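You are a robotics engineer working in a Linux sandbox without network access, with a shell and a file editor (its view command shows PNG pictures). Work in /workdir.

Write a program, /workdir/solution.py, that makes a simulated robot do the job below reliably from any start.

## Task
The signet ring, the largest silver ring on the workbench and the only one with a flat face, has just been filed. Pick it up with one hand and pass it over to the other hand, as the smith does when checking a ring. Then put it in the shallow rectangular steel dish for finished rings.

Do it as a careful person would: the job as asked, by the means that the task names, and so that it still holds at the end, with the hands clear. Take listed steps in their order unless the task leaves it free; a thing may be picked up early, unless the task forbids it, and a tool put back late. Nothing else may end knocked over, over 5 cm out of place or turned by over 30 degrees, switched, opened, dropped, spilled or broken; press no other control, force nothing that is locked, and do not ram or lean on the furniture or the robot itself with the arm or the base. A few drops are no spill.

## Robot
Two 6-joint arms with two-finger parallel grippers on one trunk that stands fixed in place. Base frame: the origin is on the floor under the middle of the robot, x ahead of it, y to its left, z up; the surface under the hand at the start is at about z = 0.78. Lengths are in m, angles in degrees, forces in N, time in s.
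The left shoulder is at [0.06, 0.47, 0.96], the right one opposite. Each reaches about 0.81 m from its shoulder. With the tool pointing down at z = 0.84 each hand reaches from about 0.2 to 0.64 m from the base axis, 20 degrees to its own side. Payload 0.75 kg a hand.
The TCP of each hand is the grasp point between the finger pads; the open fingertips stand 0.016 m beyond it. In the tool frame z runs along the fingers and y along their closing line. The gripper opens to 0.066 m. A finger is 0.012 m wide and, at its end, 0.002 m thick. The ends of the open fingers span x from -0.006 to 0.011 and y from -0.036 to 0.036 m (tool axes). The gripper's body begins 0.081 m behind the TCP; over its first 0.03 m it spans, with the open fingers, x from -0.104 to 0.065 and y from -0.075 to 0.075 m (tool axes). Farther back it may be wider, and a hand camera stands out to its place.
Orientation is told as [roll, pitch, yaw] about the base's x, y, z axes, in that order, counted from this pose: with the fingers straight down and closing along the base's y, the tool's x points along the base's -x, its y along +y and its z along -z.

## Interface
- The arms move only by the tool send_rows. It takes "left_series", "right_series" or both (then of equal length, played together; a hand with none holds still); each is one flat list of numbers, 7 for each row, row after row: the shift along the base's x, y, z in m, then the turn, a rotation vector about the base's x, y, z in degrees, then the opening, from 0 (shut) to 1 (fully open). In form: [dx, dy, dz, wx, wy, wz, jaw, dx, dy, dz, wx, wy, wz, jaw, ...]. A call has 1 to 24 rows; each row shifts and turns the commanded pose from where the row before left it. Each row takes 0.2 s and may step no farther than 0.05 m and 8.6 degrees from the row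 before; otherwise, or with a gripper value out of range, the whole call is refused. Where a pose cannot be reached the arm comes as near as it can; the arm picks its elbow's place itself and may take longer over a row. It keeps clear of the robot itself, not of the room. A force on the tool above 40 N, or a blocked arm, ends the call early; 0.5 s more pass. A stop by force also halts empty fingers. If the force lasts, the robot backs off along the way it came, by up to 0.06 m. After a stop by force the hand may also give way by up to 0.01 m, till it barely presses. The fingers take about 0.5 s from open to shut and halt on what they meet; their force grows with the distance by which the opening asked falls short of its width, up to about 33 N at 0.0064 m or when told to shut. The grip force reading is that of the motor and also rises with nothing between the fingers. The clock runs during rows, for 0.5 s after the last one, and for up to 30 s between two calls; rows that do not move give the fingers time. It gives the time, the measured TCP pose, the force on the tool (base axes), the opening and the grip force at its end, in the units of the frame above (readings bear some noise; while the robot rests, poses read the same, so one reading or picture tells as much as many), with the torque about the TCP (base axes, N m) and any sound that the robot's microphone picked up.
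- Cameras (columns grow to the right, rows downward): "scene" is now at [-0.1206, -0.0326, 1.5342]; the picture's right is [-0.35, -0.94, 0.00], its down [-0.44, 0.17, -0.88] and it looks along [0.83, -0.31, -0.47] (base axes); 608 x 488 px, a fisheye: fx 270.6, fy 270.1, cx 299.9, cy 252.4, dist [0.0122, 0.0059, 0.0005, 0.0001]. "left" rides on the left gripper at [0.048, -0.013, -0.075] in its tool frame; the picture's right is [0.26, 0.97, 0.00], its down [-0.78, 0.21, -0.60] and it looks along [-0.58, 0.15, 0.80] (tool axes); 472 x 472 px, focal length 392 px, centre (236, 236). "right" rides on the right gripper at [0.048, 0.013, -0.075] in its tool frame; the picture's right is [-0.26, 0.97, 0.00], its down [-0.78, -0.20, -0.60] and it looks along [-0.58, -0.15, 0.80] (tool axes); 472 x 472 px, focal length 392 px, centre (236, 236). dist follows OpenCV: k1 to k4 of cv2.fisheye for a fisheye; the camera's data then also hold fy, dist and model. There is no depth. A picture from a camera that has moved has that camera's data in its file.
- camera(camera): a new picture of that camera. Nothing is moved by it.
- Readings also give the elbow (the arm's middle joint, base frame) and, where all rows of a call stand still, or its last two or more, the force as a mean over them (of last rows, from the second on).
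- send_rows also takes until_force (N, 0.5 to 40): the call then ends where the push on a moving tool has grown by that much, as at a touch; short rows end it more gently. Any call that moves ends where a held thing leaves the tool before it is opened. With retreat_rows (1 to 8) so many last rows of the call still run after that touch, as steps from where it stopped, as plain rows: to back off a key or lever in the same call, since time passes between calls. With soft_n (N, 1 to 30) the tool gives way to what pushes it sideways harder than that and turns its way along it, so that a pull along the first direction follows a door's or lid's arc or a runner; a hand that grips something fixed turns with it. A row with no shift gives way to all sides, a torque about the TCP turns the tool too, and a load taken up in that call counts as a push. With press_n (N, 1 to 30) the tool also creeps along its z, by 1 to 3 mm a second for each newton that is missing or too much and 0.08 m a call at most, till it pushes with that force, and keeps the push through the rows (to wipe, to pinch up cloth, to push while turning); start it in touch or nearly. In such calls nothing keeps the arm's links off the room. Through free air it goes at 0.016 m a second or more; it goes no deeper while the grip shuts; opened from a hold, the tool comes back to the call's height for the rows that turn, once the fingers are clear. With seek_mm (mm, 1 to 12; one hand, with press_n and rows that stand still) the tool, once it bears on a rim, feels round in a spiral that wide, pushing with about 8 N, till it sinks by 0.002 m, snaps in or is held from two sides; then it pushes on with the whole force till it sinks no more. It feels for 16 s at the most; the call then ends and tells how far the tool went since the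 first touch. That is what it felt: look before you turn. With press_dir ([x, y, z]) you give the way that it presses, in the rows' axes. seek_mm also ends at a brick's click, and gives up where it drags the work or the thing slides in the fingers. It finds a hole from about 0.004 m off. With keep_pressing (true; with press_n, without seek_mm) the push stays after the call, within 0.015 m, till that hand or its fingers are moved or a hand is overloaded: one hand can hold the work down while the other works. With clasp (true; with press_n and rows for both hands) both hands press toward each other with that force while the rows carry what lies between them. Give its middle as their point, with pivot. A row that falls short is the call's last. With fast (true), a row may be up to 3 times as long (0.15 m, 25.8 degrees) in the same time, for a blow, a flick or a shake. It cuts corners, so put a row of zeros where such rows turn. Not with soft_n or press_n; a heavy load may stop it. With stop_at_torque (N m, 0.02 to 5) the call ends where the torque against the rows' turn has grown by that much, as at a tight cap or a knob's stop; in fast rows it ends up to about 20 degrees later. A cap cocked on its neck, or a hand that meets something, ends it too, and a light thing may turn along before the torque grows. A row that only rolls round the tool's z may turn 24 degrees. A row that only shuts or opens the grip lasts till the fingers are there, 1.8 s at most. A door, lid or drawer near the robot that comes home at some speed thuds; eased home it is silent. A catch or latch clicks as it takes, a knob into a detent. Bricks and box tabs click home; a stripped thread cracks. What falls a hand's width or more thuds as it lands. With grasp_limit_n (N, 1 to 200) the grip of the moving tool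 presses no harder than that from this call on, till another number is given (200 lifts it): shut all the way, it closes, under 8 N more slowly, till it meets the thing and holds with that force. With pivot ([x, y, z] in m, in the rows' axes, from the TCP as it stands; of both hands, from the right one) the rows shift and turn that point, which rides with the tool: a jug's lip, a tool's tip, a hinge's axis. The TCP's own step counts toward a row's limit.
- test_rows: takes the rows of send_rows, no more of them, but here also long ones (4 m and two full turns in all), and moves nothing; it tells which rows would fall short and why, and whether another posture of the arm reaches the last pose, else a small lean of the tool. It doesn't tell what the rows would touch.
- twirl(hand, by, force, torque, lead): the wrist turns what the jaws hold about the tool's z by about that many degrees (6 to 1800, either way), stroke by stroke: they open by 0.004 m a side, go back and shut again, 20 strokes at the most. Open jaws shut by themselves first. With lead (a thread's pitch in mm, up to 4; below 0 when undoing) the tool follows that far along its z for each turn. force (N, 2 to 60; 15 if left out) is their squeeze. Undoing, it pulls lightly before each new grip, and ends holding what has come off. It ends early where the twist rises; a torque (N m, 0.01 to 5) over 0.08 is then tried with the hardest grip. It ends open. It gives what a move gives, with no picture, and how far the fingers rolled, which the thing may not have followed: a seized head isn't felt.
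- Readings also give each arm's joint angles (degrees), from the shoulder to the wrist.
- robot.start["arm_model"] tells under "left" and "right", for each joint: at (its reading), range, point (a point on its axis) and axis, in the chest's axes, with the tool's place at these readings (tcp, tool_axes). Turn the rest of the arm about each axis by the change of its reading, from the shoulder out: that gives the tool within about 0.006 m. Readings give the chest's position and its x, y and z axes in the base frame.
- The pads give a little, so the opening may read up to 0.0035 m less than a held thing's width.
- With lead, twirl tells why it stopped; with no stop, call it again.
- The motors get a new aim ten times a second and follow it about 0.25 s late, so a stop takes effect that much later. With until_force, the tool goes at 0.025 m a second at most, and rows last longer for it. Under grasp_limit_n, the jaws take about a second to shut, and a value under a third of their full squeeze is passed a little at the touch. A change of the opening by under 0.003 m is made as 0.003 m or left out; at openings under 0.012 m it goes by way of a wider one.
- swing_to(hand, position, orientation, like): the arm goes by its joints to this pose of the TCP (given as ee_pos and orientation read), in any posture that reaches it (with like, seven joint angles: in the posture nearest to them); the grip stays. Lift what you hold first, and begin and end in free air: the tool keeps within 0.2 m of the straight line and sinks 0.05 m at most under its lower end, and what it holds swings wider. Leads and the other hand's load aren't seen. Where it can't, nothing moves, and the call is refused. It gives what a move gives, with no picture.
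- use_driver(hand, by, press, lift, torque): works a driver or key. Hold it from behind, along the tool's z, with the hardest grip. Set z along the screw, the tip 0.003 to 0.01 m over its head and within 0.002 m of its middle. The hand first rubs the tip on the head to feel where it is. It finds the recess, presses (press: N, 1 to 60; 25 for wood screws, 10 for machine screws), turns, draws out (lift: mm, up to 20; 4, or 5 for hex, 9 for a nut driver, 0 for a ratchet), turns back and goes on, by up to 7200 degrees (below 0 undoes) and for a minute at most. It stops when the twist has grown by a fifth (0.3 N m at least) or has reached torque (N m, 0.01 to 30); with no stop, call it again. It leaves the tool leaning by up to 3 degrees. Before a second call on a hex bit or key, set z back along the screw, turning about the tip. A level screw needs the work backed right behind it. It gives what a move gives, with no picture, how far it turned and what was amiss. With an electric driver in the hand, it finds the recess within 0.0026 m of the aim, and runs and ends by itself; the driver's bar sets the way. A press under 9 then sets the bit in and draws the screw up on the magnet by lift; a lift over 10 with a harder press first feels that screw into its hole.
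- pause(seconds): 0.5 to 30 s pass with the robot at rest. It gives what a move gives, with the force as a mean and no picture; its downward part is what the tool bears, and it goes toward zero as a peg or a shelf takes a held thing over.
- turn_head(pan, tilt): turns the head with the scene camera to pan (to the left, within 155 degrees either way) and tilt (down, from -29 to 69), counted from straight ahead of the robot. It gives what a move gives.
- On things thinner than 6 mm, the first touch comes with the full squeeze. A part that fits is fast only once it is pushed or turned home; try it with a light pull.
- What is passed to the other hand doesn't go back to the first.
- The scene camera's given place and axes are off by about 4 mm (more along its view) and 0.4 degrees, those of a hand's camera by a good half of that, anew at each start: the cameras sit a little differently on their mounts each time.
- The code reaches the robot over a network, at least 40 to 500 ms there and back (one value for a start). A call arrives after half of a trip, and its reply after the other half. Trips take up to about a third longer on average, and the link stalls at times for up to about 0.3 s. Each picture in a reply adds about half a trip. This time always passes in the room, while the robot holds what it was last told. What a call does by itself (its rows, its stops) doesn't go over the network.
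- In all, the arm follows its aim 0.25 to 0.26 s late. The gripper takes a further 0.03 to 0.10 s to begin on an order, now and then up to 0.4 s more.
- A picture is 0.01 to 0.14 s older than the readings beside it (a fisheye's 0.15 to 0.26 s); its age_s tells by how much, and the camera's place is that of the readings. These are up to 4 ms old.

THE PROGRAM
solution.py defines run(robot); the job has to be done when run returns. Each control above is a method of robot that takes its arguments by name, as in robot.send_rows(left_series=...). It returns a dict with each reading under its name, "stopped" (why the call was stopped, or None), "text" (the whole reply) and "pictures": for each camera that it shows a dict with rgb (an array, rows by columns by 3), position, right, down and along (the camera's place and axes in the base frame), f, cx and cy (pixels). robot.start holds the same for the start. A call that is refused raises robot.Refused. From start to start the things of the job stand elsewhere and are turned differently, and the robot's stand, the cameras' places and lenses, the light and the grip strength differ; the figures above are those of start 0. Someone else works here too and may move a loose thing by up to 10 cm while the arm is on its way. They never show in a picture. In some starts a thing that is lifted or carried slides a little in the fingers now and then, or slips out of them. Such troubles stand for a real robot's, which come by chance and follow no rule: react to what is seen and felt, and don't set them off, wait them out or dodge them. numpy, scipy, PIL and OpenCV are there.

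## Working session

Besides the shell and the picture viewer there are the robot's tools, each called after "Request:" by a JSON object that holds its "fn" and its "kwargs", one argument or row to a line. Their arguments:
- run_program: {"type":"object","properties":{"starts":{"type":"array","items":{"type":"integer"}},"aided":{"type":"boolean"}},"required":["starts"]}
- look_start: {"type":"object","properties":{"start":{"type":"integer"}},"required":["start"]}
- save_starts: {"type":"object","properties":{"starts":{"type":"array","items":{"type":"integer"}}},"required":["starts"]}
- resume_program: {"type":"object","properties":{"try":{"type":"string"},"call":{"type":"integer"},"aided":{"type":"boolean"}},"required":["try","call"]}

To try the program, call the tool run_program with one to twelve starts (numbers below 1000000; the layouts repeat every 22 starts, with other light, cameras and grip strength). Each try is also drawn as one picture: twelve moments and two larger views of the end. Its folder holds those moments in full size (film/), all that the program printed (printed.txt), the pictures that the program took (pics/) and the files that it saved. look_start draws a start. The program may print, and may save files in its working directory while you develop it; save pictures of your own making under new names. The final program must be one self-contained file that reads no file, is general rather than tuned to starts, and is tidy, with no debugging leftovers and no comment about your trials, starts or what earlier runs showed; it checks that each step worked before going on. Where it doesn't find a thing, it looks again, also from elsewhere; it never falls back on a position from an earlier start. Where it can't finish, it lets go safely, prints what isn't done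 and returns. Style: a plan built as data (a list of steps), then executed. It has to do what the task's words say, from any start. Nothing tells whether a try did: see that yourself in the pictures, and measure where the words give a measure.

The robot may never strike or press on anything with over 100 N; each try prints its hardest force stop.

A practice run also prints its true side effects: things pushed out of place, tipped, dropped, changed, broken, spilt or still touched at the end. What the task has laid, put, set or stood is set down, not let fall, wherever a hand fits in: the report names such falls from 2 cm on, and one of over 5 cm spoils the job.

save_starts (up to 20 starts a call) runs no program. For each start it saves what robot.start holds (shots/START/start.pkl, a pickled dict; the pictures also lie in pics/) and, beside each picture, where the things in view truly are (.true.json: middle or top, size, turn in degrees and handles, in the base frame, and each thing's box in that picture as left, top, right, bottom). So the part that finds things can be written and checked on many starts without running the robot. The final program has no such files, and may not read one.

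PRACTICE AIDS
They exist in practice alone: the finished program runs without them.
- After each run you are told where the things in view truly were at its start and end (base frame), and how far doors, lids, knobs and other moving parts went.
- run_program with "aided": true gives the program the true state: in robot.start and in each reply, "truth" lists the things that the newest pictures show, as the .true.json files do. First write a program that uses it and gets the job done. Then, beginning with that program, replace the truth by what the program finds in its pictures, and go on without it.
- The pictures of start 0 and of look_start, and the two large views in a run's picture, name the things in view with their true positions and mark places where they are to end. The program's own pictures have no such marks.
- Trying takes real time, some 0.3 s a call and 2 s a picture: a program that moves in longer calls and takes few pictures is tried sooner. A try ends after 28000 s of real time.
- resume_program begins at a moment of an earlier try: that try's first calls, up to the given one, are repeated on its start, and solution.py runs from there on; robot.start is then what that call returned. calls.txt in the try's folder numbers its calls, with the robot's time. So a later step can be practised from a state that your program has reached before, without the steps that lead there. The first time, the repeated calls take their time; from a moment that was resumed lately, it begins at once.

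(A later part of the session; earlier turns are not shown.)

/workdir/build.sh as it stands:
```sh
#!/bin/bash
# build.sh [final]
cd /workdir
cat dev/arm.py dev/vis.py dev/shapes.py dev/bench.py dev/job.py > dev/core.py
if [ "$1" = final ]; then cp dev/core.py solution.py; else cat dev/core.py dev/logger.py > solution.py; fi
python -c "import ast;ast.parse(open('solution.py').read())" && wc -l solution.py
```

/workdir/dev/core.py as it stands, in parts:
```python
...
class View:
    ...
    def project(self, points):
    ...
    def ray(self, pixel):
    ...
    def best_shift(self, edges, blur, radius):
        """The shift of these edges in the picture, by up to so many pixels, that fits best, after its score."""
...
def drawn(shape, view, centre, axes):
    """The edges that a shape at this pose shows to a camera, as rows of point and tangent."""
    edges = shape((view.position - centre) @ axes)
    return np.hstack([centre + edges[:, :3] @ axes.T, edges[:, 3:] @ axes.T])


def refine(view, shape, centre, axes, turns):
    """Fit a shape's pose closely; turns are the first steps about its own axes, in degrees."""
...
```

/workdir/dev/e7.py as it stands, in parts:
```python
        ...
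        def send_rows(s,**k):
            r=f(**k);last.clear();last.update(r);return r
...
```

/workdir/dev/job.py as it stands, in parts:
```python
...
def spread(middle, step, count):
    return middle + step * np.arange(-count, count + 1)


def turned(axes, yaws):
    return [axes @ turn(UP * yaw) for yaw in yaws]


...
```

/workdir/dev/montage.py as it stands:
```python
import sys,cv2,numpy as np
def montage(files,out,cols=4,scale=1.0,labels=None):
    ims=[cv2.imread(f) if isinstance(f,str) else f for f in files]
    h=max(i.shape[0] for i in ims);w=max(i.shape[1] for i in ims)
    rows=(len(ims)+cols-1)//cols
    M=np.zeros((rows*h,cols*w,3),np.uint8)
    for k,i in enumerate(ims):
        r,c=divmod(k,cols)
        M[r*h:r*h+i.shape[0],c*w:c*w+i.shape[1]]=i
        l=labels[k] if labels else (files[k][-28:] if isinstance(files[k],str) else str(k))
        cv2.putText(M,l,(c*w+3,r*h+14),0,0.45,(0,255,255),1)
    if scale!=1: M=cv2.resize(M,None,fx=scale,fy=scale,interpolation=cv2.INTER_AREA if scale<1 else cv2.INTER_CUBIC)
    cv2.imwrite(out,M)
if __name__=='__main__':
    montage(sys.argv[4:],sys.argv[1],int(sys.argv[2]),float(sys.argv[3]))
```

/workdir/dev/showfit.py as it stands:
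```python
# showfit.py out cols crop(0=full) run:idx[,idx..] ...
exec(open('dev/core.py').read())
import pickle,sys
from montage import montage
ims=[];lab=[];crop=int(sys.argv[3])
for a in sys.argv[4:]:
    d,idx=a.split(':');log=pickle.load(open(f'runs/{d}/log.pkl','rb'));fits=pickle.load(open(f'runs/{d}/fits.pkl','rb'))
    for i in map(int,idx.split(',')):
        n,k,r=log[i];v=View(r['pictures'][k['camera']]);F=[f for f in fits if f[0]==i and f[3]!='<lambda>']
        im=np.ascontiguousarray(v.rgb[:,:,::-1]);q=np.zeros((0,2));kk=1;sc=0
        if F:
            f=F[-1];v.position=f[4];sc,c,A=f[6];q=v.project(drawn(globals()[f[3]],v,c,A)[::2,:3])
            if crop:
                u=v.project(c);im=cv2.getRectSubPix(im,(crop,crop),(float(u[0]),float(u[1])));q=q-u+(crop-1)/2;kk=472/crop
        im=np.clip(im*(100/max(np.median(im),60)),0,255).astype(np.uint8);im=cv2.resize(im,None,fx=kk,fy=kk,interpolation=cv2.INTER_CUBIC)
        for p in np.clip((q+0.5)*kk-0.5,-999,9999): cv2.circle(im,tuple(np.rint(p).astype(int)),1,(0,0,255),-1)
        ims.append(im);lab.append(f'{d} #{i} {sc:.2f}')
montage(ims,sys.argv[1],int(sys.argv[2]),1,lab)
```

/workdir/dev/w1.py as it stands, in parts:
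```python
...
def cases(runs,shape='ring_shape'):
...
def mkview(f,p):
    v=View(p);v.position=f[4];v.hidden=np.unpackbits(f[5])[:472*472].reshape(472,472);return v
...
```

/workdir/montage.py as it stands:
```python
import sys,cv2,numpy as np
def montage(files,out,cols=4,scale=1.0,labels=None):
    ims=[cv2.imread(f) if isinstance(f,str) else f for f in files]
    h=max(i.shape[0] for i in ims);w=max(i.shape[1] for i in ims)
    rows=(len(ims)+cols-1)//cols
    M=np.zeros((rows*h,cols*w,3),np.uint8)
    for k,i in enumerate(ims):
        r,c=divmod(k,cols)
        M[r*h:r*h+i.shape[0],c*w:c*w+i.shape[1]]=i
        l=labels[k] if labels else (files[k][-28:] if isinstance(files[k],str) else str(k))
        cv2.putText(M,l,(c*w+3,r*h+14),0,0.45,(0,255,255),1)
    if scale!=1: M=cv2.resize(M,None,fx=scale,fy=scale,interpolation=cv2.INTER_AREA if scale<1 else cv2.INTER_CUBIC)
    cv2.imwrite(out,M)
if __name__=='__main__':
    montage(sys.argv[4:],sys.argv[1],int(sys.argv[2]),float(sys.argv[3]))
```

```bash
cd /workdir && python dev/showfit.py viz/a.png 4 0 014_start16:14 014_start18:14,25,45,54 014_start11:69,74 014_start21:60 2>&1 | tail -1; sed -n 18,36p runs/014_start15/o.txt | cut -c1-150; grep -n "" runs/014_start21/o.txt | sed -n 36,72p | cut -c1-150
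```

```text
KeyError: 'camera'
 16    follow_ring 0.76 at [538.5  16.4 792. ] moved [ 3.2 -3.8 -2.2] axis [ 2.4 -0.3 57.3] true [0.544, 0.012, 0.786] tilt 1
 17    move l to [516.8  36.9 836.1] err [0.1 0.6 0.1]  w 44.0
 18    follow_ring 0.81 at [537.9  16.8 792.4] moved [-0.5  0.4  0.4] axis [ 2.7 -0.8 57.2] true [0.544, 0.012, 0.786] tilt 1
 19    move l to [531.4  23.  810.4] err [-0.7  0.8 -0.4]  w 44.0
 20    follow_ring 0.75 at [539.3  15.5 790.2] moved [ 1.4 -1.3 -2.2] axis [ 1.8  0.3 57.3] true [0.544, 0.012, 0.786] tilt 1
 21    move l to [540.8  14.1 789.2] err [-0.6  0.2 -0.3]  w 44.0
 22    follow_ring 0.66 at [538.9  15.4 789.2] moved [-0.5 -0.  -0.9] axis [ 4.9 -1.1 57.1] true [0.544, 0.012, 0.786] tilt 1
 23    grip l 0.000 -> 0.0
 23    in l hand [ 1.6  0.2 -1.8] axis [-32.4   2.5 -47.2]
 24    grip l 0.044 -> 44.0
 24 == FAILED pick up the ring
 24 == pick up the ring
 25    move l to [518.6  34.3 870.5] err [ 1.2 -1.8 -3. ]  w 44.0
 26    move l to [400. 400. 930.] err [ 2.5  1.6 14.1]  w 44.0
 28    move l to [508.2  32.6 837.1] err [-13.1  -2.1 -16.9]  w 44.0
 29    move l to [508.2  32.6 837.1] err [ 1.2  0.1 -2.5]  w 44.0
 30    seek_ring 0.84 at [589.4 -29.5 787.2] moved [9.4 8.  1.7] axis [ 3.7  0.2 57.2] true [0.589, -0.035, 0.786] tilt 1
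 30    follow_ring 0.84 at [589.4 -29.5 787.2] moved [ 0.  0. -0.] axis [ 3.5  0.2 57.2] true [0.589, -0.035, 0.786] tilt 1
 31    move l to [558.7  -0.5 817.7] err [13.5 10.   7.3]  w 44.0
36: 30    move r to [449.2 -76.5 974.8] err [ -3.8  -3.4 -16.9]  w 43.9
37: 31    move r to [449.2 -76.5 974.8] err [ 0.3 -0.1 -1.5]  w 43.9
38: 32    seek_held_ring 0.78 at [481.6  15.6 931.2] moved [16.4 14.  10.1] axis [ 9.8 56.5 -0. ] true [0.482, 0.014, 0.927] tilt 90
39: 32    follow_ring 0.78 at [481.6  15.6 931.2] moved [0. 0. 0.] axis [ 9.8 56.5 -0. ] true [0.482, 0.014, 0.927] tilt 90
40: 33    move r to [473.5 -24.  955.6] err [-2.3 -0.4 -2.9]  w 43.9
41: 34    move r to [473.5 -24.  955.6] err [-0.  -0.2 -1.6]  w 43.9
42: 35    follow_ring 0.69 at [482.7  21.3 923.5] moved [ 1.1  5.7 -7.7] axis [ 7.  56.8 -1.8] true [0.482, 0.014, 0.927] tilt 90
43: 36    move r to [474.6 -18.3 947.9] err [-0.6  0.4  0.5]  w 43.9
44: 37    follow_ring 0.65 at [482.9  20.6 923.8] moved [ 0.2 -0.7  0.4] axis [ 6.6 56.9 -1.4] true [0.482, 0.014, 0.927] tilt 90
45: 38    move r to [478.9   1.1 933.1] err [ 0.6 -0.2 -0.8]  w 43.9
46: 39    follow_ring 0.61 at [482.9  17.3 926.1] moved [ 0.  -3.3  2.3] axis [ 6.  57.  -1.5] true [0.482, 0.014, 0.926] tilt 90
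47: 40    move r to [478.9  -2.3 935.4] err [-0.6  1.5 -4.1]  w 43.9
48: 41    move r to [478.9  -2.3 935.4] err [-0.2 -0.5  0.2]  w 43.9
49: 42    follow_ring 0.62 at [483.2  19.2 924.2] moved [ 0.3  2.  -1.9] axis [ 6.  57.  -1.8] true [0.482, 0.014, 0.926] tilt 90
50: 43    move r to [479.2  -0.3 933.5] err [ 1.5 -1.1  4.5]  w 43.9
51: 44    move r to [479.2  -0.3 933.5] err [-0.7 -0.9 -0.6]  w 43.9
52: 45    follow_ring 0.65 at [482.6  22.8 918.9] moved [-0.6  3.6 -5.3] axis [13.2 55.7  2. ] true [0.482, 0.014, 0.926] tilt 90
53: 46    move r to [478.6   3.3 928.2] err [ 0.5 -0.   1.4]  w 43.9
54: 47    follow_ring 0.59 at [483.2  22.4 918.7] moved [ 0.6 -0.4 -0.2] axis [13.8 55.5  2.8] true [0.482, 0.014, 0.926] tilt 91
55: 48    move r to [483.7  25.1 917.4] err [-1.8 -0.2 -1.6]  w 43.9
56: 49    move r to [483.7  25.1 917.4] err [ 0.6  0.7 -0.2]  w 43.9
57: 50    follow_ring 0.61 at [484.2  13.9 927.9] moved [ 1.  -8.5  9.2] axis [ 9.  56.6 -0.6] true [0.482, 0.014, 0.925] tilt 91
58: 51    move r to [484.8  16.6 926.7] err [-0.9  0.7 -4. ]  w 43.9
59: 52    move r to [484.8  16.6 926.7] err [0.2 0.5 0.1]  w 43.9
60: 53    follow_ring 0.60 at [483.5  16.6 924.6] moved [-0.7  2.7 -3.3] axis [ 9.2 56.5 -0.8] true [0.482, 0.014, 0.925] tilt 91
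61: 54    move r to [484.1  19.3 923.3] err [ 1.9 -0.5  5.9]  w 43.9
62: 55    move r to [484.1  19.3 923.3] err [-0.5  0.3  0.5]  w 43.9
63: 56    follow_ring 0.59 at [484.4  13.4 928.3] moved [ 0.9 -3.2  3.7] axis [ 9.2 56.6 -0.1] true [0.482, 0.014, 0.925] tilt 91
64: 57    move r to [484.9  16.1 927. ] err [-0.7 -0.3 -5.3]  w 43.9
65: 58    move r to [484.9  16.1 927. ] err [ 0.5 -0.3 -0.4]  w 43.9
66: 59    follow_ring 0.58 at [483.1  16.9 923.6] moved [-1.3  3.5 -4.7] axis [ 7.6 56.8 -1.2] true [0.482, 0.014, 0.924] tilt 91
67: 60    grip r 0.044 -> 43.9
68: 61    move r to [468.4 -64.5 964.6] err [3.9 3.  5.2]  w 43.9
69: 61 == FAILED take it with the other hand
70: 61 == pick up the ring
71: 61 == hold the ring out
72: 62    move l to [470.   0. 920.] err [ 1.3 -0.6 -2.1]  w 22.4
```

```bash
cd /workdir && python dev/showfit.py viz/a.png 4 0 014_start16:14 014_start18:14,25,45 014_start15:22 014_start11:69,74 014_start21:59 2>&1 | tail -1
```

```text
(no output)
```

View /workdir/viz/a.png

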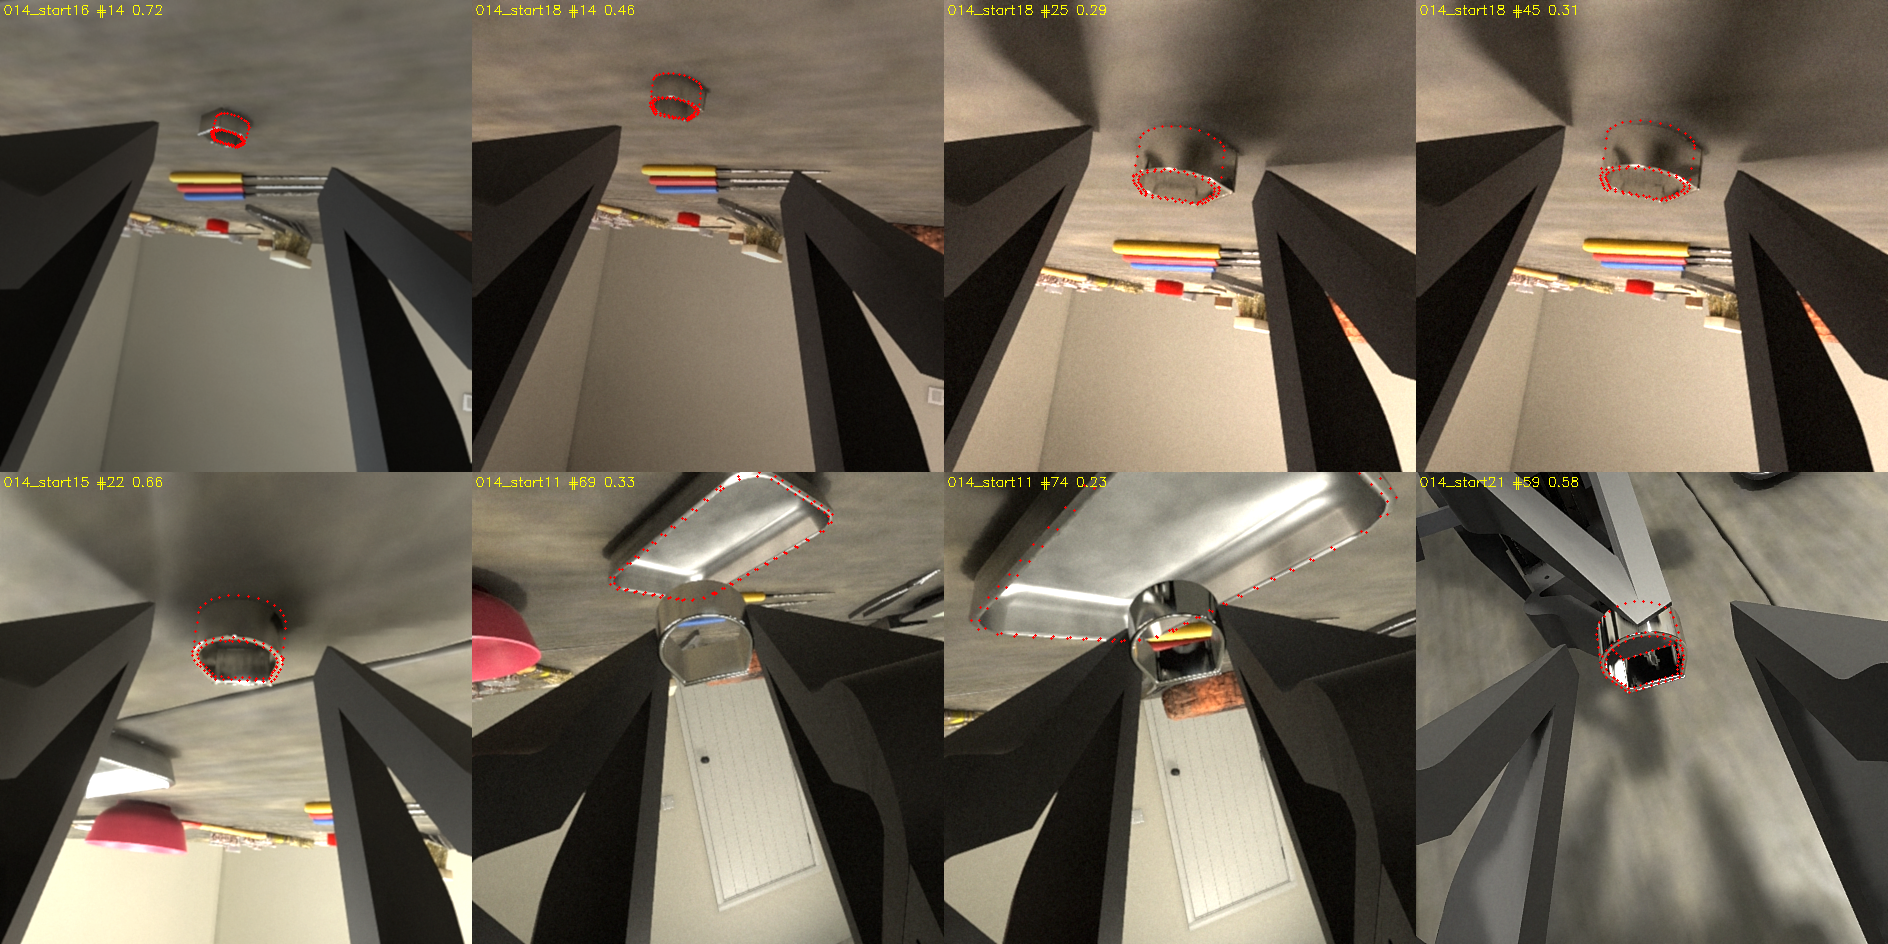

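```bash
cd /workdir && sed -n 20,28p runs/014_start15/calls.txt | cut -c1-220; python - <<'EOF'
import pickle
for run,idx in (('014_start15',(22,23,24)),('014_start18',(45,46,47))):
    log=pickle.load(open(f'runs/{run}/log.pkl','rb'))
    for i in idx:
        n,k,r=log[i];print(run,i,n,r['text'][:700].replace('\n',' | '));print([t for t in r.get('truth',[]) if 'signet' in t['name']])
EOF
cat > solution.py <<'EOF'
def run(robot):
    for w in (0.036,0.030,0.027,0.024,0.021,0.018,0.012,0.0):
        r=robot.send_rows(left_series=[0,0,0,0,0,0,w/0.066]*2)
        p=robot.camera(camera='left')
        print(w,r['left_width'],r['left_grasp_force'],r['left_ee_pos'],[(t['centre'],t['tilt']) for t in p['truth'] if 'signet' in t['name']])
EOF
```

```text
20 30.4 s camera
21 32.9 s send_rows
22 33.0 s camera
23 35.1 s send_rows
24 36.6 s send_rows
25 38.4 s send_rows
26 41.2 s send_rows
27 41.5 s camera
28 44.9 s send_rows
014_start15 22 camera:pick up the ring taken
[{'name': 'polished signet ring', 'centre': [0.544, 0.012, 0.786], 'size': [0.023, 0.023, 0.011], 'yaw': -28.0, 'tilt': 1, 'foot_top_z': [0.78, 0.791]}]
014_start15 23 send_rows:pick up the ring t: 35.1 | left_ee_pos: [0.5371, 0.0168, 0.8043] | left_orientation: [0.0, -30.1, -43.6] | left_contact_force: [-3.5, 3.5, 4.2] | left_mean force: [-7.06, 6.96, 3.52] | left_torque: [0.26, 0.39, 0.01] | left_width: 0.0 | left_grasp_force: 23.0 | left_joint angles: [43.5, 54.4, 0.0, 57.0, 0.0, 38.6, -0.1] | left_elbow: [0.2619, 0.278, 1.0858] | right_ee_pos: [0.3956, -0.402, 0.9554] | right_orientation: [0.2, -26.1, 12.0] | right_contact_force: [6.4, 1.5, -2.3] | right_mean force: [5.37, 1.7, -2.11] | right_torque: [-0.02, -0.03, -0.01] | right_width: 0.044 | right_grasp_force: 0.0 | right_joint angles: [11.1, -14.1, 0.0, 130.0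, 1.0, 38.1, -1.7] | right_elbow: [0.045, -0.4731, 1.2648] | left joints allow a turn about the tool's z 
[{'name': 'polished signet ring', 'centre': [0.589, -0.035, 0.786], 'size': [0.023, 0.023, 0.011], 'yaw': -36.0, 'tilt': 1, 'foot_top_z': [0.78, 0.791]}]
014_start15 24 send_rows:pick up the ring t: 36.6 | left_ee_pos: [0.5371, 0.0169, 0.8044] | left_orientation: [0.2, -30.0, -43.6] | left_contact_force: [-17.7, 17.8, 2.0] | left_mean force: [-13.79, 14.25, 2.96] | left_torque: [-0.34, -0.26, 0.03] | left_width: 0.044 | left_grasp_force: 0.1 | left_joint angles: [43.6, 54.4, 0.0, 56.9, -0.2, 38.7, 0.1] | left_elbow: [0.2619, 0.278, 1.0858] | right_ee_pos: [0.3955, -0.4021, 0.9554] | right_orientation: [0.2, -26.1, 12.0] | right_contact_force: [5.0, 1.9, -1.9] | right_mean force: [5.17, 1.62, -2.25] | right_torque: [-0.07, -0.06, 0.0] | right_width: 0.044 | right_grasp_force: 0.0 | right_joint angles: [11.1, -14.1, 0.0, 130.0, 1.0, 38.1, -1.7] | right_elbow: [0.045, -0.4731, 1.2648] | left joints allow a turn about the to
[{'name': 'polished signet ring', 'centre': [0.589, -0.035, 0.786], 'size': [0.023, 0.023, 0.011], 'yaw': -36.0, 'tilt': 1, 'foot_top_z': [0.78, 0.791]}]
014_start18 45 camera:pick up the ring taken
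[{'name': 'polished signet ring', 'centre': [0.654, 0.113, 0.786], 'size': [0.023, 0.023, 0.011], 'yaw': 39.0, 'tilt': 1, 'foot_top_z': [0.78, 0.791]}]
014_start18 46 send_rows:pick up the ring t: 58.8 | left_ee_pos: [0.6435, 0.1231, 0.7991] | left_orientation: [0.5, -39.9, -31.3] | left_contact_force: [-1.5, 0.6, 2.6] | left_mean force: [5.6, -2.7, 3.7] | left_torque: [-0.22, -0.35, -0.01] | left_width: 0.0 | left_grasp_force: 25.7 | left_joint angles: [30.8, 55.2, 0.0, 60.4, -0.4, 24.5, -0.1] | left_elbow: [0.3007, 0.3271, 1.082] | right_ee_pos: [0.3973, -0.4035, 0.9569] | right_orientation: [-0.4, -26.6, 11.5] | right_contact_force: [3.8, 0.0, -2.4] | right_mean force: [3.42, 0.82, -1.71] | right_torque: [-0.03, 0.02, -0.01] | right_width: 0.0439 | right_grasp_force: 0.0 | right_joint angles: [11.4, -14.2, 0.0, 129.9, -0.6, 37.7, 0.3] | right_elbow: [0.0441, -0.473, 1.265] | left joints allow a turn about the tool's
[{'name': 'polished signet ring', 'centre': [0.763, 0.077, 0.786], 'size': [0.023, 0.023, 0.011], 'yaw': -120.0, 'tilt': 1, 'foot_top_z': [0.78, 0.791]}]
014_start18 47 send_rows:pick up the ring t: 60.3 | left_ee_pos: [0.6444, 0.1254, 0.7987] | left_orientation: [0.6, -39.8, -31.2] | left_contact_force: [6.9, -3.0, 4.3] | left_mean force: [3.69, -1.66, 4.24] | left_torque: [0.21, 0.46, -0.09] | left_width: 0.0436 | left_grasp_force: 0.1 | left_joint angles: [30.6, 55.2, 0.0, 60.5, -0.5, 24.5, -0.1] | left_elbow: [0.3007, 0.3271, 1.082] | right_ee_pos: [0.3973, -0.4035, 0.957] | right_orientation: [-0.4, -26.6, 11.5] | right_contact_force: [2.6, 0.6, -1.9] | right_mean force: [3.34, 1.25, -1.67] | right_torque: [0.0, 0.0, -0.04] | right_width: 0.0439 | right_grasp_force: 0.0 | right_joint angles: [11.4, -14.2, 0.0, 129.9, -0.6, 37.7, 0.3] | right_elbow: [0.0441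, -0.473, 1.265] | left joints allow a turn about the tool's 
[{'name': 'polished signet ring', 'centre': [0.763, 0.077, 0.786], 'size': [0.023, 0.023, 0.011], 'yaw': -120.0, 'tilt': 1, 'foot_top_z': [0.78, 0.791]}]
```

Request:
{"fn": "resume_program", "kwargs": {
  "try": "014_start15",
  "call": 22,
  "aided": true
}}

```text
start 15: the program ran to its end; ended at 45 s after 16 calls; force stops 0; side effects: finished signet is still touched; picture: runs/015_start15/film.png
truly, at the start (base frame, m): polished signet ring middle [0.544, 0.012, 0.786], turned -28.0 degrees; steel dish middle [0.596, -0.137, 0.789], turned 96.0 degrees
truly, at the end (base frame, m): polished signet ring middle [0.544, 0.009, 0.786], turned -33.0 degrees; steel dish middle [0.596, -0.137, 0.789], turned 96.0 degrees; pink plastic bowl middle [0.745, -0.235, 0.8], turned 90.0 degrees; borax cake middle [0.745, -0.235, 0.794], turned 90.0 degrees; scale middle [0.725, 0.31, 0.789], turned 90.0 degrees; polishing mop middle [0.73, -0.533, 0.888], turned to -0.0 degrees (shut 0.0, open 360.0); paintbrush middle [0.893, -0.212, 0.784], turned 33.0 degrees; fine emery stick middle [0.796, -0.45, 0.783], turned 91.0 degrees; steel bench block middle [0.885, 0.28, 0.79], turned 98.0 degrees; bench polisher middle [0.73, -0.67, 0.859], turned 90.0 degrees; soldering brick middle [0.969, 0.114, 0.798], turned 90.0 degrees; white rinse bowl middle [0.625, 0.455, 0.805], turned 90.0 degrees
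truly, parts that move: bath lid turns from 0 (shut) to 105 (open) degrees: -0 at the start, -0 to -0 on the way, -0 at the end; scale tare button slides from 0 (shut) to 2 (open) mm: -0 at the start, -0 to -0 on the way, -0 at the end; polishing mop turns from 0 (shut) to 360 (open) degrees: -0 at the start, -0 to -0 on the way, -0 at the end; flat-nose pliers handle turns from 0 (shut) to 28 (open) degrees: 0 at the start, 0 to 0 on the way, 0 at the end; round-nose pliers handle turns from 0 (shut) to 28 (open) degrees: 0 at the start, 0 to 0 on the way, 0 at the end; tweezers arm turns from 0 (shut) to 4 (open) degrees: 0 at the start, 0 to 0 on the way, 0 at the end
0.036 0.0359 0.1 [0.5368, 0.0167, 0.8044] [([0.544, 0.012, 0.786], 1)]
0.03 0.03 0.0 [0.5368, 0.0168, 0.8047] [([0.544, 0.012, 0.786], 1)]
0.027 0.027 0.0 [0.5369, 0.0165, 0.8048] [([0.544, 0.012, 0.786], 1)]
0.024 0.024 0.1 [0.5363, 0.0159, 0.805] [([0.543, 0.011, 0.786], 1)]
0.021 0.0224 4.8 [0.5368, 0.0164, 0.805] [([0.543, 0.011, 0.786], 1)]
0.018 0.0219 21.5 [0.5376, 0.0156, 0.8049] [([0.544, 0.01, 0.786], 3)]
0.012 0.0216 32.4 [0.5373, 0.0153, 0.8047] [([0.544, 0.009, 0.786], 3)]
0.0 0.0216 32.8 [0.5373, 0.0153, 0.8047] [([0.544, 0.009, 0.786], 3)]
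```

```bash
cd /workdir && cat > solution.py <<'EOF'
def run(robot):
    seq=(0.0,) if abs(robot.start['truth'][0]['centre'][0]-0.544)<0.002 or any(abs(t['centre'][0]-0.544)<0.002 for t in robot.start['truth']) else (0.030,0.026,0.020,0.017,0.0)
    for w in seq:
        r=robot.send_rows(left_series=[0,0,0,0,0,0,w/0.066]*(3 if w==0 else 2))
        p=robot.camera(camera='left')
        print(w,r['left_width'],r['left_grasp_force'],r['left_ee_pos'],[(t['centre'],t['tilt'],t['yaw']) for t in p['truth'] if 'signet' in t['name']])
EOF
```

```text
(no output)
```

Request:
{"fn": "resume_program", "kwargs": {
  "try": "014_start15",
  "call": 22,
  "aided": true
}}

```text
start 15: the program ran to its end; ended at 35 s after 2 calls; force stops 0; side effects: none; picture: runs/016_start15/film.png
truly, at the start (base frame, m): polished signet ring middle [0.544, 0.012, 0.786], turned -28.0 degrees; steel dish middle [0.596, -0.137, 0.789], turned 96.0 degrees
truly, at the end (base frame, m): steel dish middle [0.596, -0.137, 0.789], turned 96.0 degrees; pink plastic bowl middle [0.745, -0.235, 0.8], turned 90.0 degrees; borax cake middle [0.745, -0.235, 0.794], turned 90.0 degrees; scale middle [0.725, 0.31, 0.789], turned 90.0 degrees; polishing mop middle [0.73, -0.533, 0.888], turned to -0.0 degrees (shut 0.0, open 360.0); paintbrush middle [0.893, -0.212, 0.784], turned 33.0 degrees; fine emery stick middle [0.796, -0.45, 0.783], turned 91.0 degrees; steel bench block middle [0.885, 0.28, 0.79], turned 98.0 degrees; bench polisher middle [0.73, -0.67, 0.859], turned 90.0 degrees; soldering brick middle [0.969, 0.114, 0.798], turned 90.0 degrees; white rinse bowl middle [0.625, 0.455, 0.805], turned 90.0 degrees
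truly, parts that move: polishing mop turns from 0 (shut) to 360 (open) degrees: -0 at the start, -0 to -0 on the way, -0 at the end; tweezers arm turns from 0 (shut) to 4 (open) degrees: 0 at the start, 0 to 0 on the way, 0 at the end
0.0 0.0 22.3 [0.5364, 0.0175, 0.804] []
```

Request:
{"fn": "resume_program", "kwargs": {
  "try": "014_start18",
  "call": 45,
  "aided": true
}}

```text
start 18: the program ran to its end; ended at 63 s after 10 calls; force stops 0; side effects: none; picture: runs/017_start18/film.png
truly, at the start (base frame, m): steel dish middle [0.596, -0.083, 0.789], turned 35.0 degrees; ultrasonic bath plug middle [0.63, 0.788, 0.885], turned 0.0 degrees; ultrasonic bath cord middle [0.657, 0.72, 0.796]; white rinse bowl middle [0.625, 0.555, 0.805], turned 90.0 degrees
truly, at the end (base frame, m): steel dish middle [0.596, -0.083, 0.789], turned 35.0 degrees; square needle file middle [0.761, 0.104, 0.783], turned 88.0 degrees; round needle file middle [0.783, 0.096, 0.783], turned 91.0 degrees; pink plastic bowl middle [0.745, -0.135, 0.8], turned 90.0 degrees; borax cake middle [0.745, -0.135, 0.794], turned 90.0 degrees; scale middle [0.725, 0.41, 0.789], turned 90.0 degrees; polishing mop middle [0.73, -0.433, 0.888], turned to -0.0 degrees (shut 0.0, open 360.0); soldering brick middle [0.969, 0.214, 0.798], turned 90.0 degrees; paintbrush middle [0.893, -0.112, 0.784], turned 33.0 degrees; steel bench block middle [0.885, 0.38, 0.79], turned 98.0 degrees; brass wire brush middle [1.009, 0.073, 0.798], turned 15.0 degrees; bench polisher middle [0.73, -0.57, 0.859], turned 90.0 degrees; catch drawer middle [0.994, -0.026, 0.698], slid to 0.115 (shut 0.0, open 0.27); ornate band ring middle [0.933, -0.164, 0.787], turned 90.0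 degrees; ornate band ring middle [0.955, -0.17, 0.786], turned 90.0 degrees; ornate band ring middle [0.94, -0.19, 0.786], turned 90.0 degrees
truly, parts that move: polishing mop turns from 0 (shut) to 360 (open) degrees: -0 at the start, -0 to -0 on the way, -0 at the end; flat-nose pliers handle turns from 0 (shut) to 28 (open) degrees: 0 at the start, 0 to 0 on the way, 0 at the end; tweezers arm turns from 0 (shut) to 4 (open) degrees: 0 at the start, 0 to 0 on the way, 0 at the end; catch drawer slides from 0 (shut) to 270 (open) mm: 115 at the start, 115 to 115 on the way, 115 at the end
0.03 0.0299 0.1 [0.6442, 0.1242, 0.7993] [([0.654, 0.113, 0.786], 1, 39.0)]
0.026 0.0259 0.1 [0.6436, 0.1238, 0.7983] [([0.654, 0.112, 0.786], 1, 40.0)]
0.02 0.0198 0.1 [0.6435, 0.1237, 0.7982] [([0.691, 0.096, 0.786], 1, -157.0)]
0.017 0.0169 0.7 [0.6431, 0.1235, 0.7982] [([0.691, 0.096, 0.786], 1, -157.0)]
0.0 0.0 25.7 [0.6432, 0.1234, 0.7977] []
```

```bash
cd /workdir && ls runs/017_start18/pics runs/015_start15/pics | head -40; python - <<'EOF'
import cv2,glob,sys
sys.path.insert(0,'dev')
from montage import montage
import numpy as np
fs=sorted(glob.glob('runs/017_start18/pics/*left.png'))[-5:-2]+sorted(glob.glob('runs/015_start15/pics/*left.png'))[-6::2]
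ims=[cv2.resize(np.clip(cv2.imread(f)[60:260,120:340]*1.8,0,255).astype(np.uint8),None,fx=2.5,fy=2.5,interpolation=cv2.INTER_CUBIC) for f in fs]
montage(ims,'viz/a.png',3,1,[f[5:] for f in fs])
EOF
```

```text
runs/015_start15/pics:
028_left.json
028_left.png
030_left.json
030_left.png
032_left.json
032_left.png
034_left.json
034_left.png
037_left.json
037_left.png
039_left.json
039_left.png
041_left.json
041_left.png
043_left.json
043_left.png
046_left.json
046_left.png

runs/017_start18/pics:
054_left.json
054_left.png
056_left.json
056_left.png
058_left.json
058_left.png
060_left.json
060_left.png
062_left.json
062_left.png
065_left.json
065_left.png
```

View /workdir/viz/a.png

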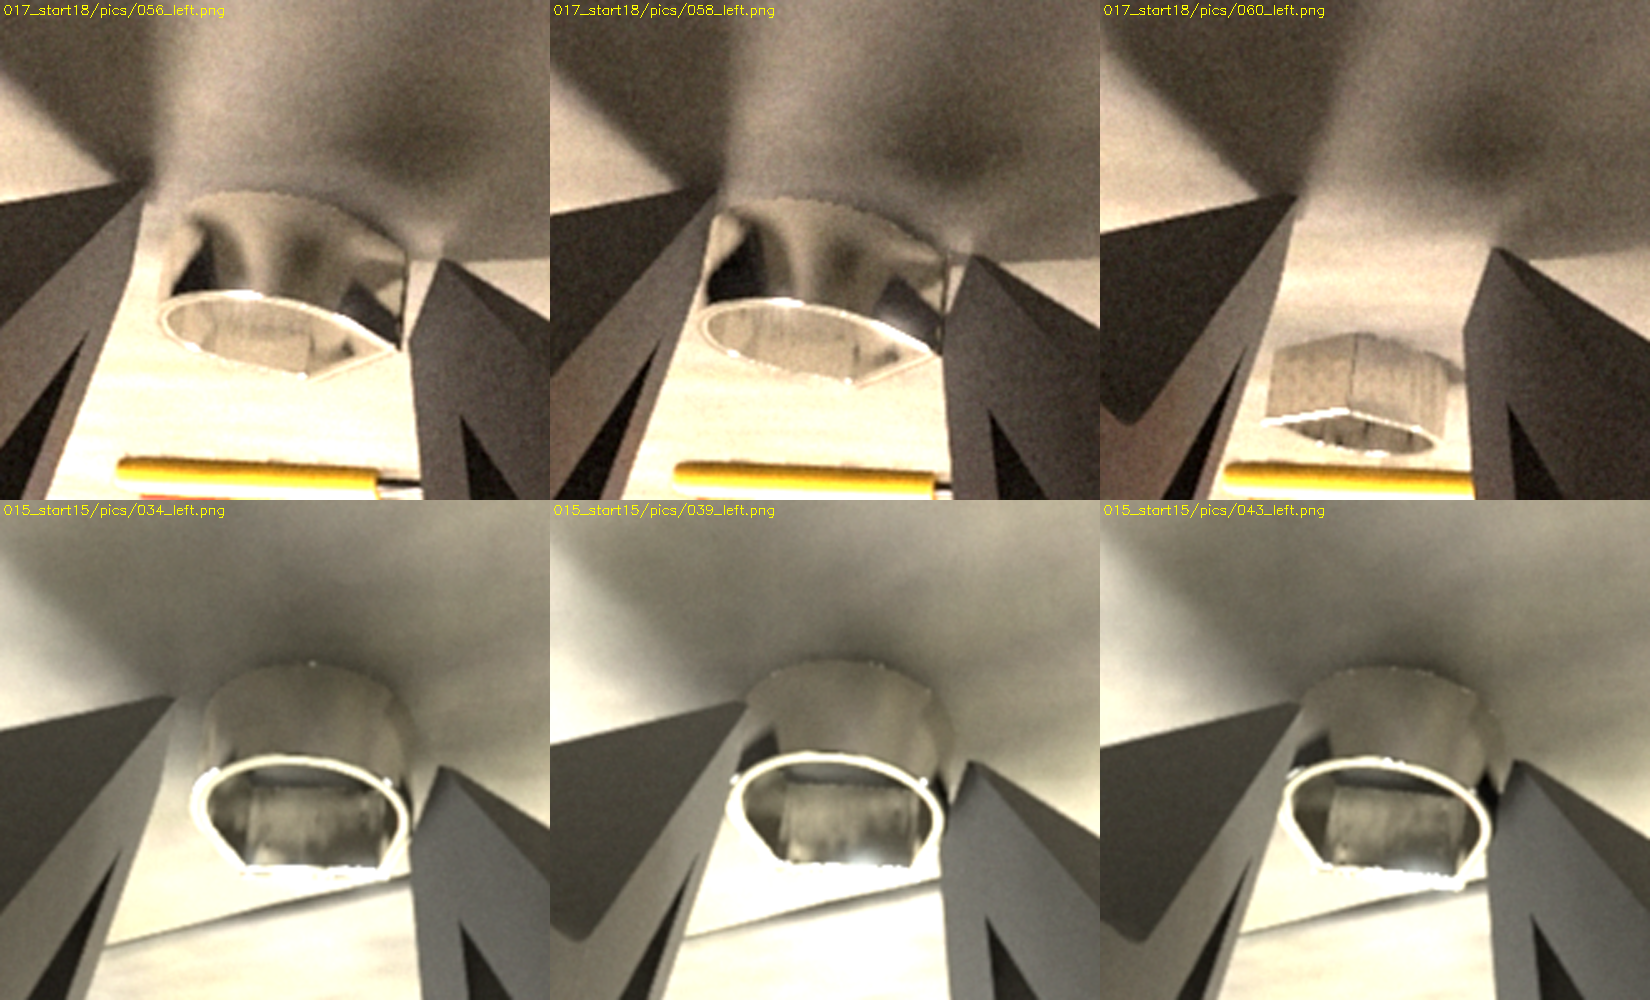

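```bash
cd /workdir && cat > solution.py <<'EOF'
import numpy as np
def run(robot):
    r=robot.send_rows(left_series=[0,0,0,0,0,0,0.667])
    p0=np.array(r['left_ee_pos']);d=p0[:2]-[0.06,0.47];d=np.r_[d/np.linalg.norm(d),0]
    def ring():
        p=robot.camera(camera='left');return [(t['centre'],t['tilt'],t['yaw']) for t in p['truth'] if 'signet' in t['name']]
    def go(goal,jaw):
        nonlocal r
        for _ in range(6):
            e=goal-np.array(r['left_ee_pos'])
            if np.linalg.norm(e)<0.0013: break
            r=robot.send_rows(left_series=[*map(float,e/2),0,0,0,jaw]*2)
    for ahead in (0.004,0.008,0.012,0.002):
        go(p0+d*ahead+[0,0,0.0005],0.667);a=np.array(r['left_ee_pos'])-p0;b=ring()
        r=robot.send_rows(left_series=[0,0,0,0,0,0,0]*3)
        print(f'ahead {a@d*1e3:.1f} up {a[2]*1e3:.1f}',b,'->',r['left_width'],ring())
        if r['left_width']<0.01: break
        r=robot.send_rows(left_series=[0,0,0,0,0,0,0.667]*3)
EOF
```

```text
(no output)
```

Request:
{"fn": "resume_program", "kwargs": {
  "try": "014_start15",
  "call": 22,
  "aided": true
}}

```text
start 15: the program ran to its end; ended at 57 s after 25 calls; force stops 0; side effects: none; picture: runs/018_start15/film.png
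truly, at the start (base frame, m): polished signet ring middle [0.544, 0.012, 0.786], turned -28.0 degrees; steel dish middle [0.596, -0.137, 0.789], turned 96.0 degrees
truly, at the end (base frame, m): polished signet ring middle [0.546, 0.01, 0.786], turned -33.0 degrees; steel dish middle [0.596, -0.137, 0.789], turned 96.0 degrees; pink plastic bowl middle [0.745, -0.235, 0.8], turned 90.0 degrees; borax cake middle [0.745, -0.235, 0.794], turned 90.0 degrees; scale middle [0.725, 0.31, 0.789], turned 90.0 degrees; polishing mop middle [0.73, -0.533, 0.888], turned to -0.0 degrees (shut 0.0, open 360.0); paintbrush middle [0.893, -0.212, 0.784], turned 33.0 degrees; steel bench block middle [0.885, 0.28, 0.79], turned 98.0 degrees; fine emery stick middle [0.796, -0.45, 0.783], turned 91.0 degrees; bench polisher middle [0.73, -0.67, 0.859], turned 90.0 degrees; soldering brick middle [0.969, 0.114, 0.798], turned 90.0 degrees; white rinse bowl middle [0.625, 0.455, 0.805], turned 90.0 degrees
truly, parts that move: polishing mop turns from 0 (shut) to 360 (open) degrees: -0 at the start, -0 to -0 on the way, -0 at the end; tweezers arm turns from 0 (shut) to 4 (open) degrees: 0 at the start, 0 to 0 on the way, 0 at the end; flat-nose pliers handle turns from 0 (shut) to 28 (open) degrees: 0 at the start, 0 to 0 on the way, 0 at the end
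ahead 3.7 up 0.3 [([0.544, 0.012, 0.786], 1, -28.0)] -> 0.0219 [([0.544, 0.011, 0.786], 1, -28.0)]
ahead 8.2 up 0.1 [([0.544, 0.011, 0.786], 1, -28.0)] -> 0.0216 [([0.545, 0.01, 0.786], 1, -33.0)]
ahead 11.1 up 0.2 [([0.545, 0.01, 0.786], 1, -33.0)] -> 0.0219 [([0.546, 0.01, 0.786], 1, -33.0)]
ahead 4.3 up 7.6 [([0.546, 0.01, 0.786], 1, -33.0)] -> 0.0 [([0.546, 0.01, 0.786], 1, -33.0)]
```

Request:
{"fn": "resume_program", "kwargs": {
  "try": "014_start18",
  "call": 45,
  "aided": true
}}

```text
start 18: the program ran to its end; ended at 91 s after 39 calls; force stops 0; side effects: none; picture: runs/019_start18/film.png
truly, at the start (base frame, m): steel dish middle [0.596, -0.083, 0.789], turned 35.0 degrees; ultrasonic bath plug middle [0.63, 0.788, 0.885], turned 0.0 degrees; ultrasonic bath cord middle [0.657, 0.72, 0.796]; white rinse bowl middle [0.625, 0.555, 0.805], turned 90.0 degrees
truly, at the end (base frame, m): polished signet ring middle [0.653, 0.115, 0.786], turned 57.0 degrees; steel dish middle [0.596, -0.083, 0.789], turned 35.0 degrees; square needle file middle [0.761, 0.104, 0.783], turned 88.0 degrees; round needle file middle [0.783, 0.096, 0.783], turned 91.0 degrees; flat needle file middle [0.805, 0.088, 0.783], turned 94.0 degrees; flat-nose pliers middle [0.9, 0.078, 0.784], turned -171.0 degrees; flat-nose pliers handle middle [0.9, 0.067, 0.783], turned to 0.0 degrees (shut 0.0, open 28.0); pink plastic bowl middle [0.745, -0.135, 0.8], turned 90.0 degrees; borax cake middle [0.745, -0.135, 0.794], turned 90.0 degrees; scale middle [0.725, 0.41, 0.789], turned 90.0 degrees; red bottle cap middle [0.93, -0.005, 0.786], turned 90.0 degrees; crucible shard middle [0.948, 0.036, 0.782], turned 90.0 degrees; polishing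 mop middle [0.73, -0.433, 0.888], turned to -0.0 degrees (shut 0.0, open 360.0); soldering brick middle [0.969, 0.214, 0.798], turned 90.0 degrees; paintbrush middle [0.893, -0.112, 0.784], turned 33.0 degrees; steel bench block middle [0.885, 0.38, 0.79], turned 98.0 degrees
truly, parts that move: flat-nose pliers handle turns from 0 (shut) to 28 (open) degrees: 0 at the start, 0 to 0 on the way, 0 at the end; polishing mop turns from 0 (shut) to 360 (open) degrees: -0 at the start, -0 to -0 on the way, -0 at the end
ahead 3.0 up -2.7 [([0.654, 0.113, 0.786], 1, 39.0)] -> 0.0245 [([0.655, 0.113, 0.786], 1, 39.0)]
ahead 6.8 up -2.7 [([0.655, 0.113, 0.786], 0, 39.0)] -> 0.0245 [([0.654, 0.111, 0.786], 1, 41.0)]
ahead 12.6 up 0.5 [([0.654, 0.111, 0.786], 1, 41.0)] -> 0.0223 [([0.653, 0.116, 0.786], 3, 58.0)]
ahead 2.6 up 2.8 [([0.653, 0.116, 0.786], 1, 58.0)] -> 0.0223 [([0.653, 0.115, 0.786], 1, 57.0)]
```

```bash
cd /workdir
./build.sh >/dev/null; python dev/showfit.py viz/a.png 4 130 014_start21:42,45,47,50,53,56,59 013_start8:69
```

```text
(no output)
```

View /workdir/viz/a.png

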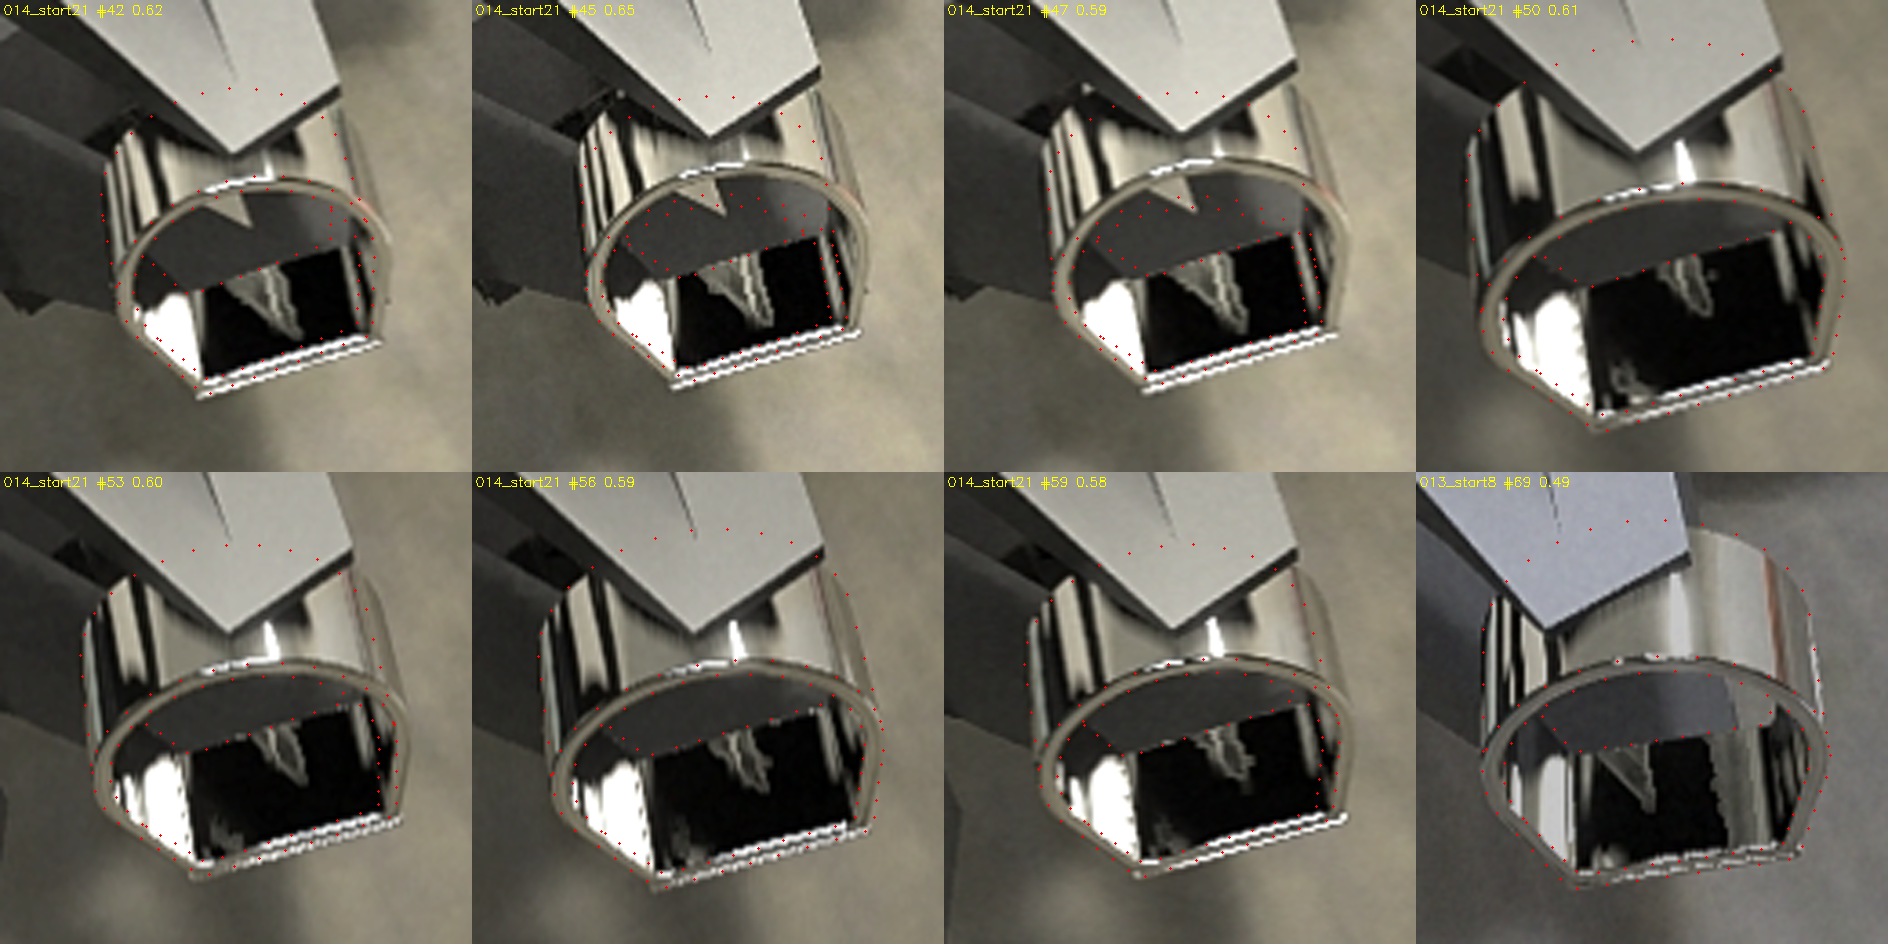

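```bash
cd /workdir && ls runs/014_start21/pics | head -5; cat > dev/w2.py <<'EOF'
# candidate fits for every logged ring picture
from w1 import *
from multiprocessing import Pool
cv2.setNumThreads(1)
def truthat(log,i):
    for n,k,r in log[i:i+1]+log[i::-1]:
        for t in r.get('truth',[]):
            if t['name']=='polished signet ring': return t
def work(d):
    out=[];log=pickle.load(open(f'{d}/log.pkl','rb'));F=pickle.load(open(f'{d}/fits.pkl','rb'))
    for run,i,f,p in cases([d]):
        v=mkview(f,p);sc,c,A=f[6];t=truthat(log,i)
        if sc<0.2: continue
        rd=[r for n,k,r in log[:i] if 'left_width' in r][-1];side=log[i][1]['camera']
        held=rd[side+'_width']<0.03
        kind='hand' if held else 'take' if f[1].startswith('take') else 'dish' if f[1].startswith('see') else 'pick'
        first=any(g[0]==i and g[2].startswith('seek') for g in F)
        yaws=range(0,360,15) if kind in('pick','dish') else spread(0,8,3)
        H=[]
        for dep in np.arange(0.72,1.25,0.04):
            g=v.position+dep*(c-v.position);px,dist=v.project(g),np.linalg.norm(g-v.position);row=[]
            for ax in turned(A,yaws):
                s,sh=v.best_shift(drawn(ring_shape,v,g,ax),1.8,int(0.008*392/dist)+2);row.append((s,v.position+v.ray(px+sh)*dist,ax))
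            H.append(row)
        S=np.array([[h[0] for h in r] for r in H])
        pick={(a,int(S[a].argmax())) for a in range(len(H))}|{(int(S[:,b].argmax()),b) for b in range(S.shape[1])}
        C=[tuple(refine(v,ring_shape,H[a][b][1],H[a][b][2],(2,2,5))) for a,b in pick]+[(sc,c,A)]
        out.append(dict(run=run,i=i,kind=kind,first=first,side=side,f=f,p=p,truth=t,C=C,width=rd[side+'_width'],other=rd[('left' if side=='right' else 'right')+'_width']))
    return out
if __name__=='__main__':
    runs=sorted(glob.glob('runs/010_*')+glob.glob('runs/013_*')+glob.glob('runs/014_*'))
    D=sum(Pool(2).map(work,runs,1),[]);pickle.dump(D,open('cands.pkl','wb'));print(len(D))
EOF
time python dev/w2.py
```

```text
000_left.json
000_left.png
000_right.json
000_right.png
000_scene.json
378
real	5m52.876s
user	11m0.843s
sys	0m1.189s
```

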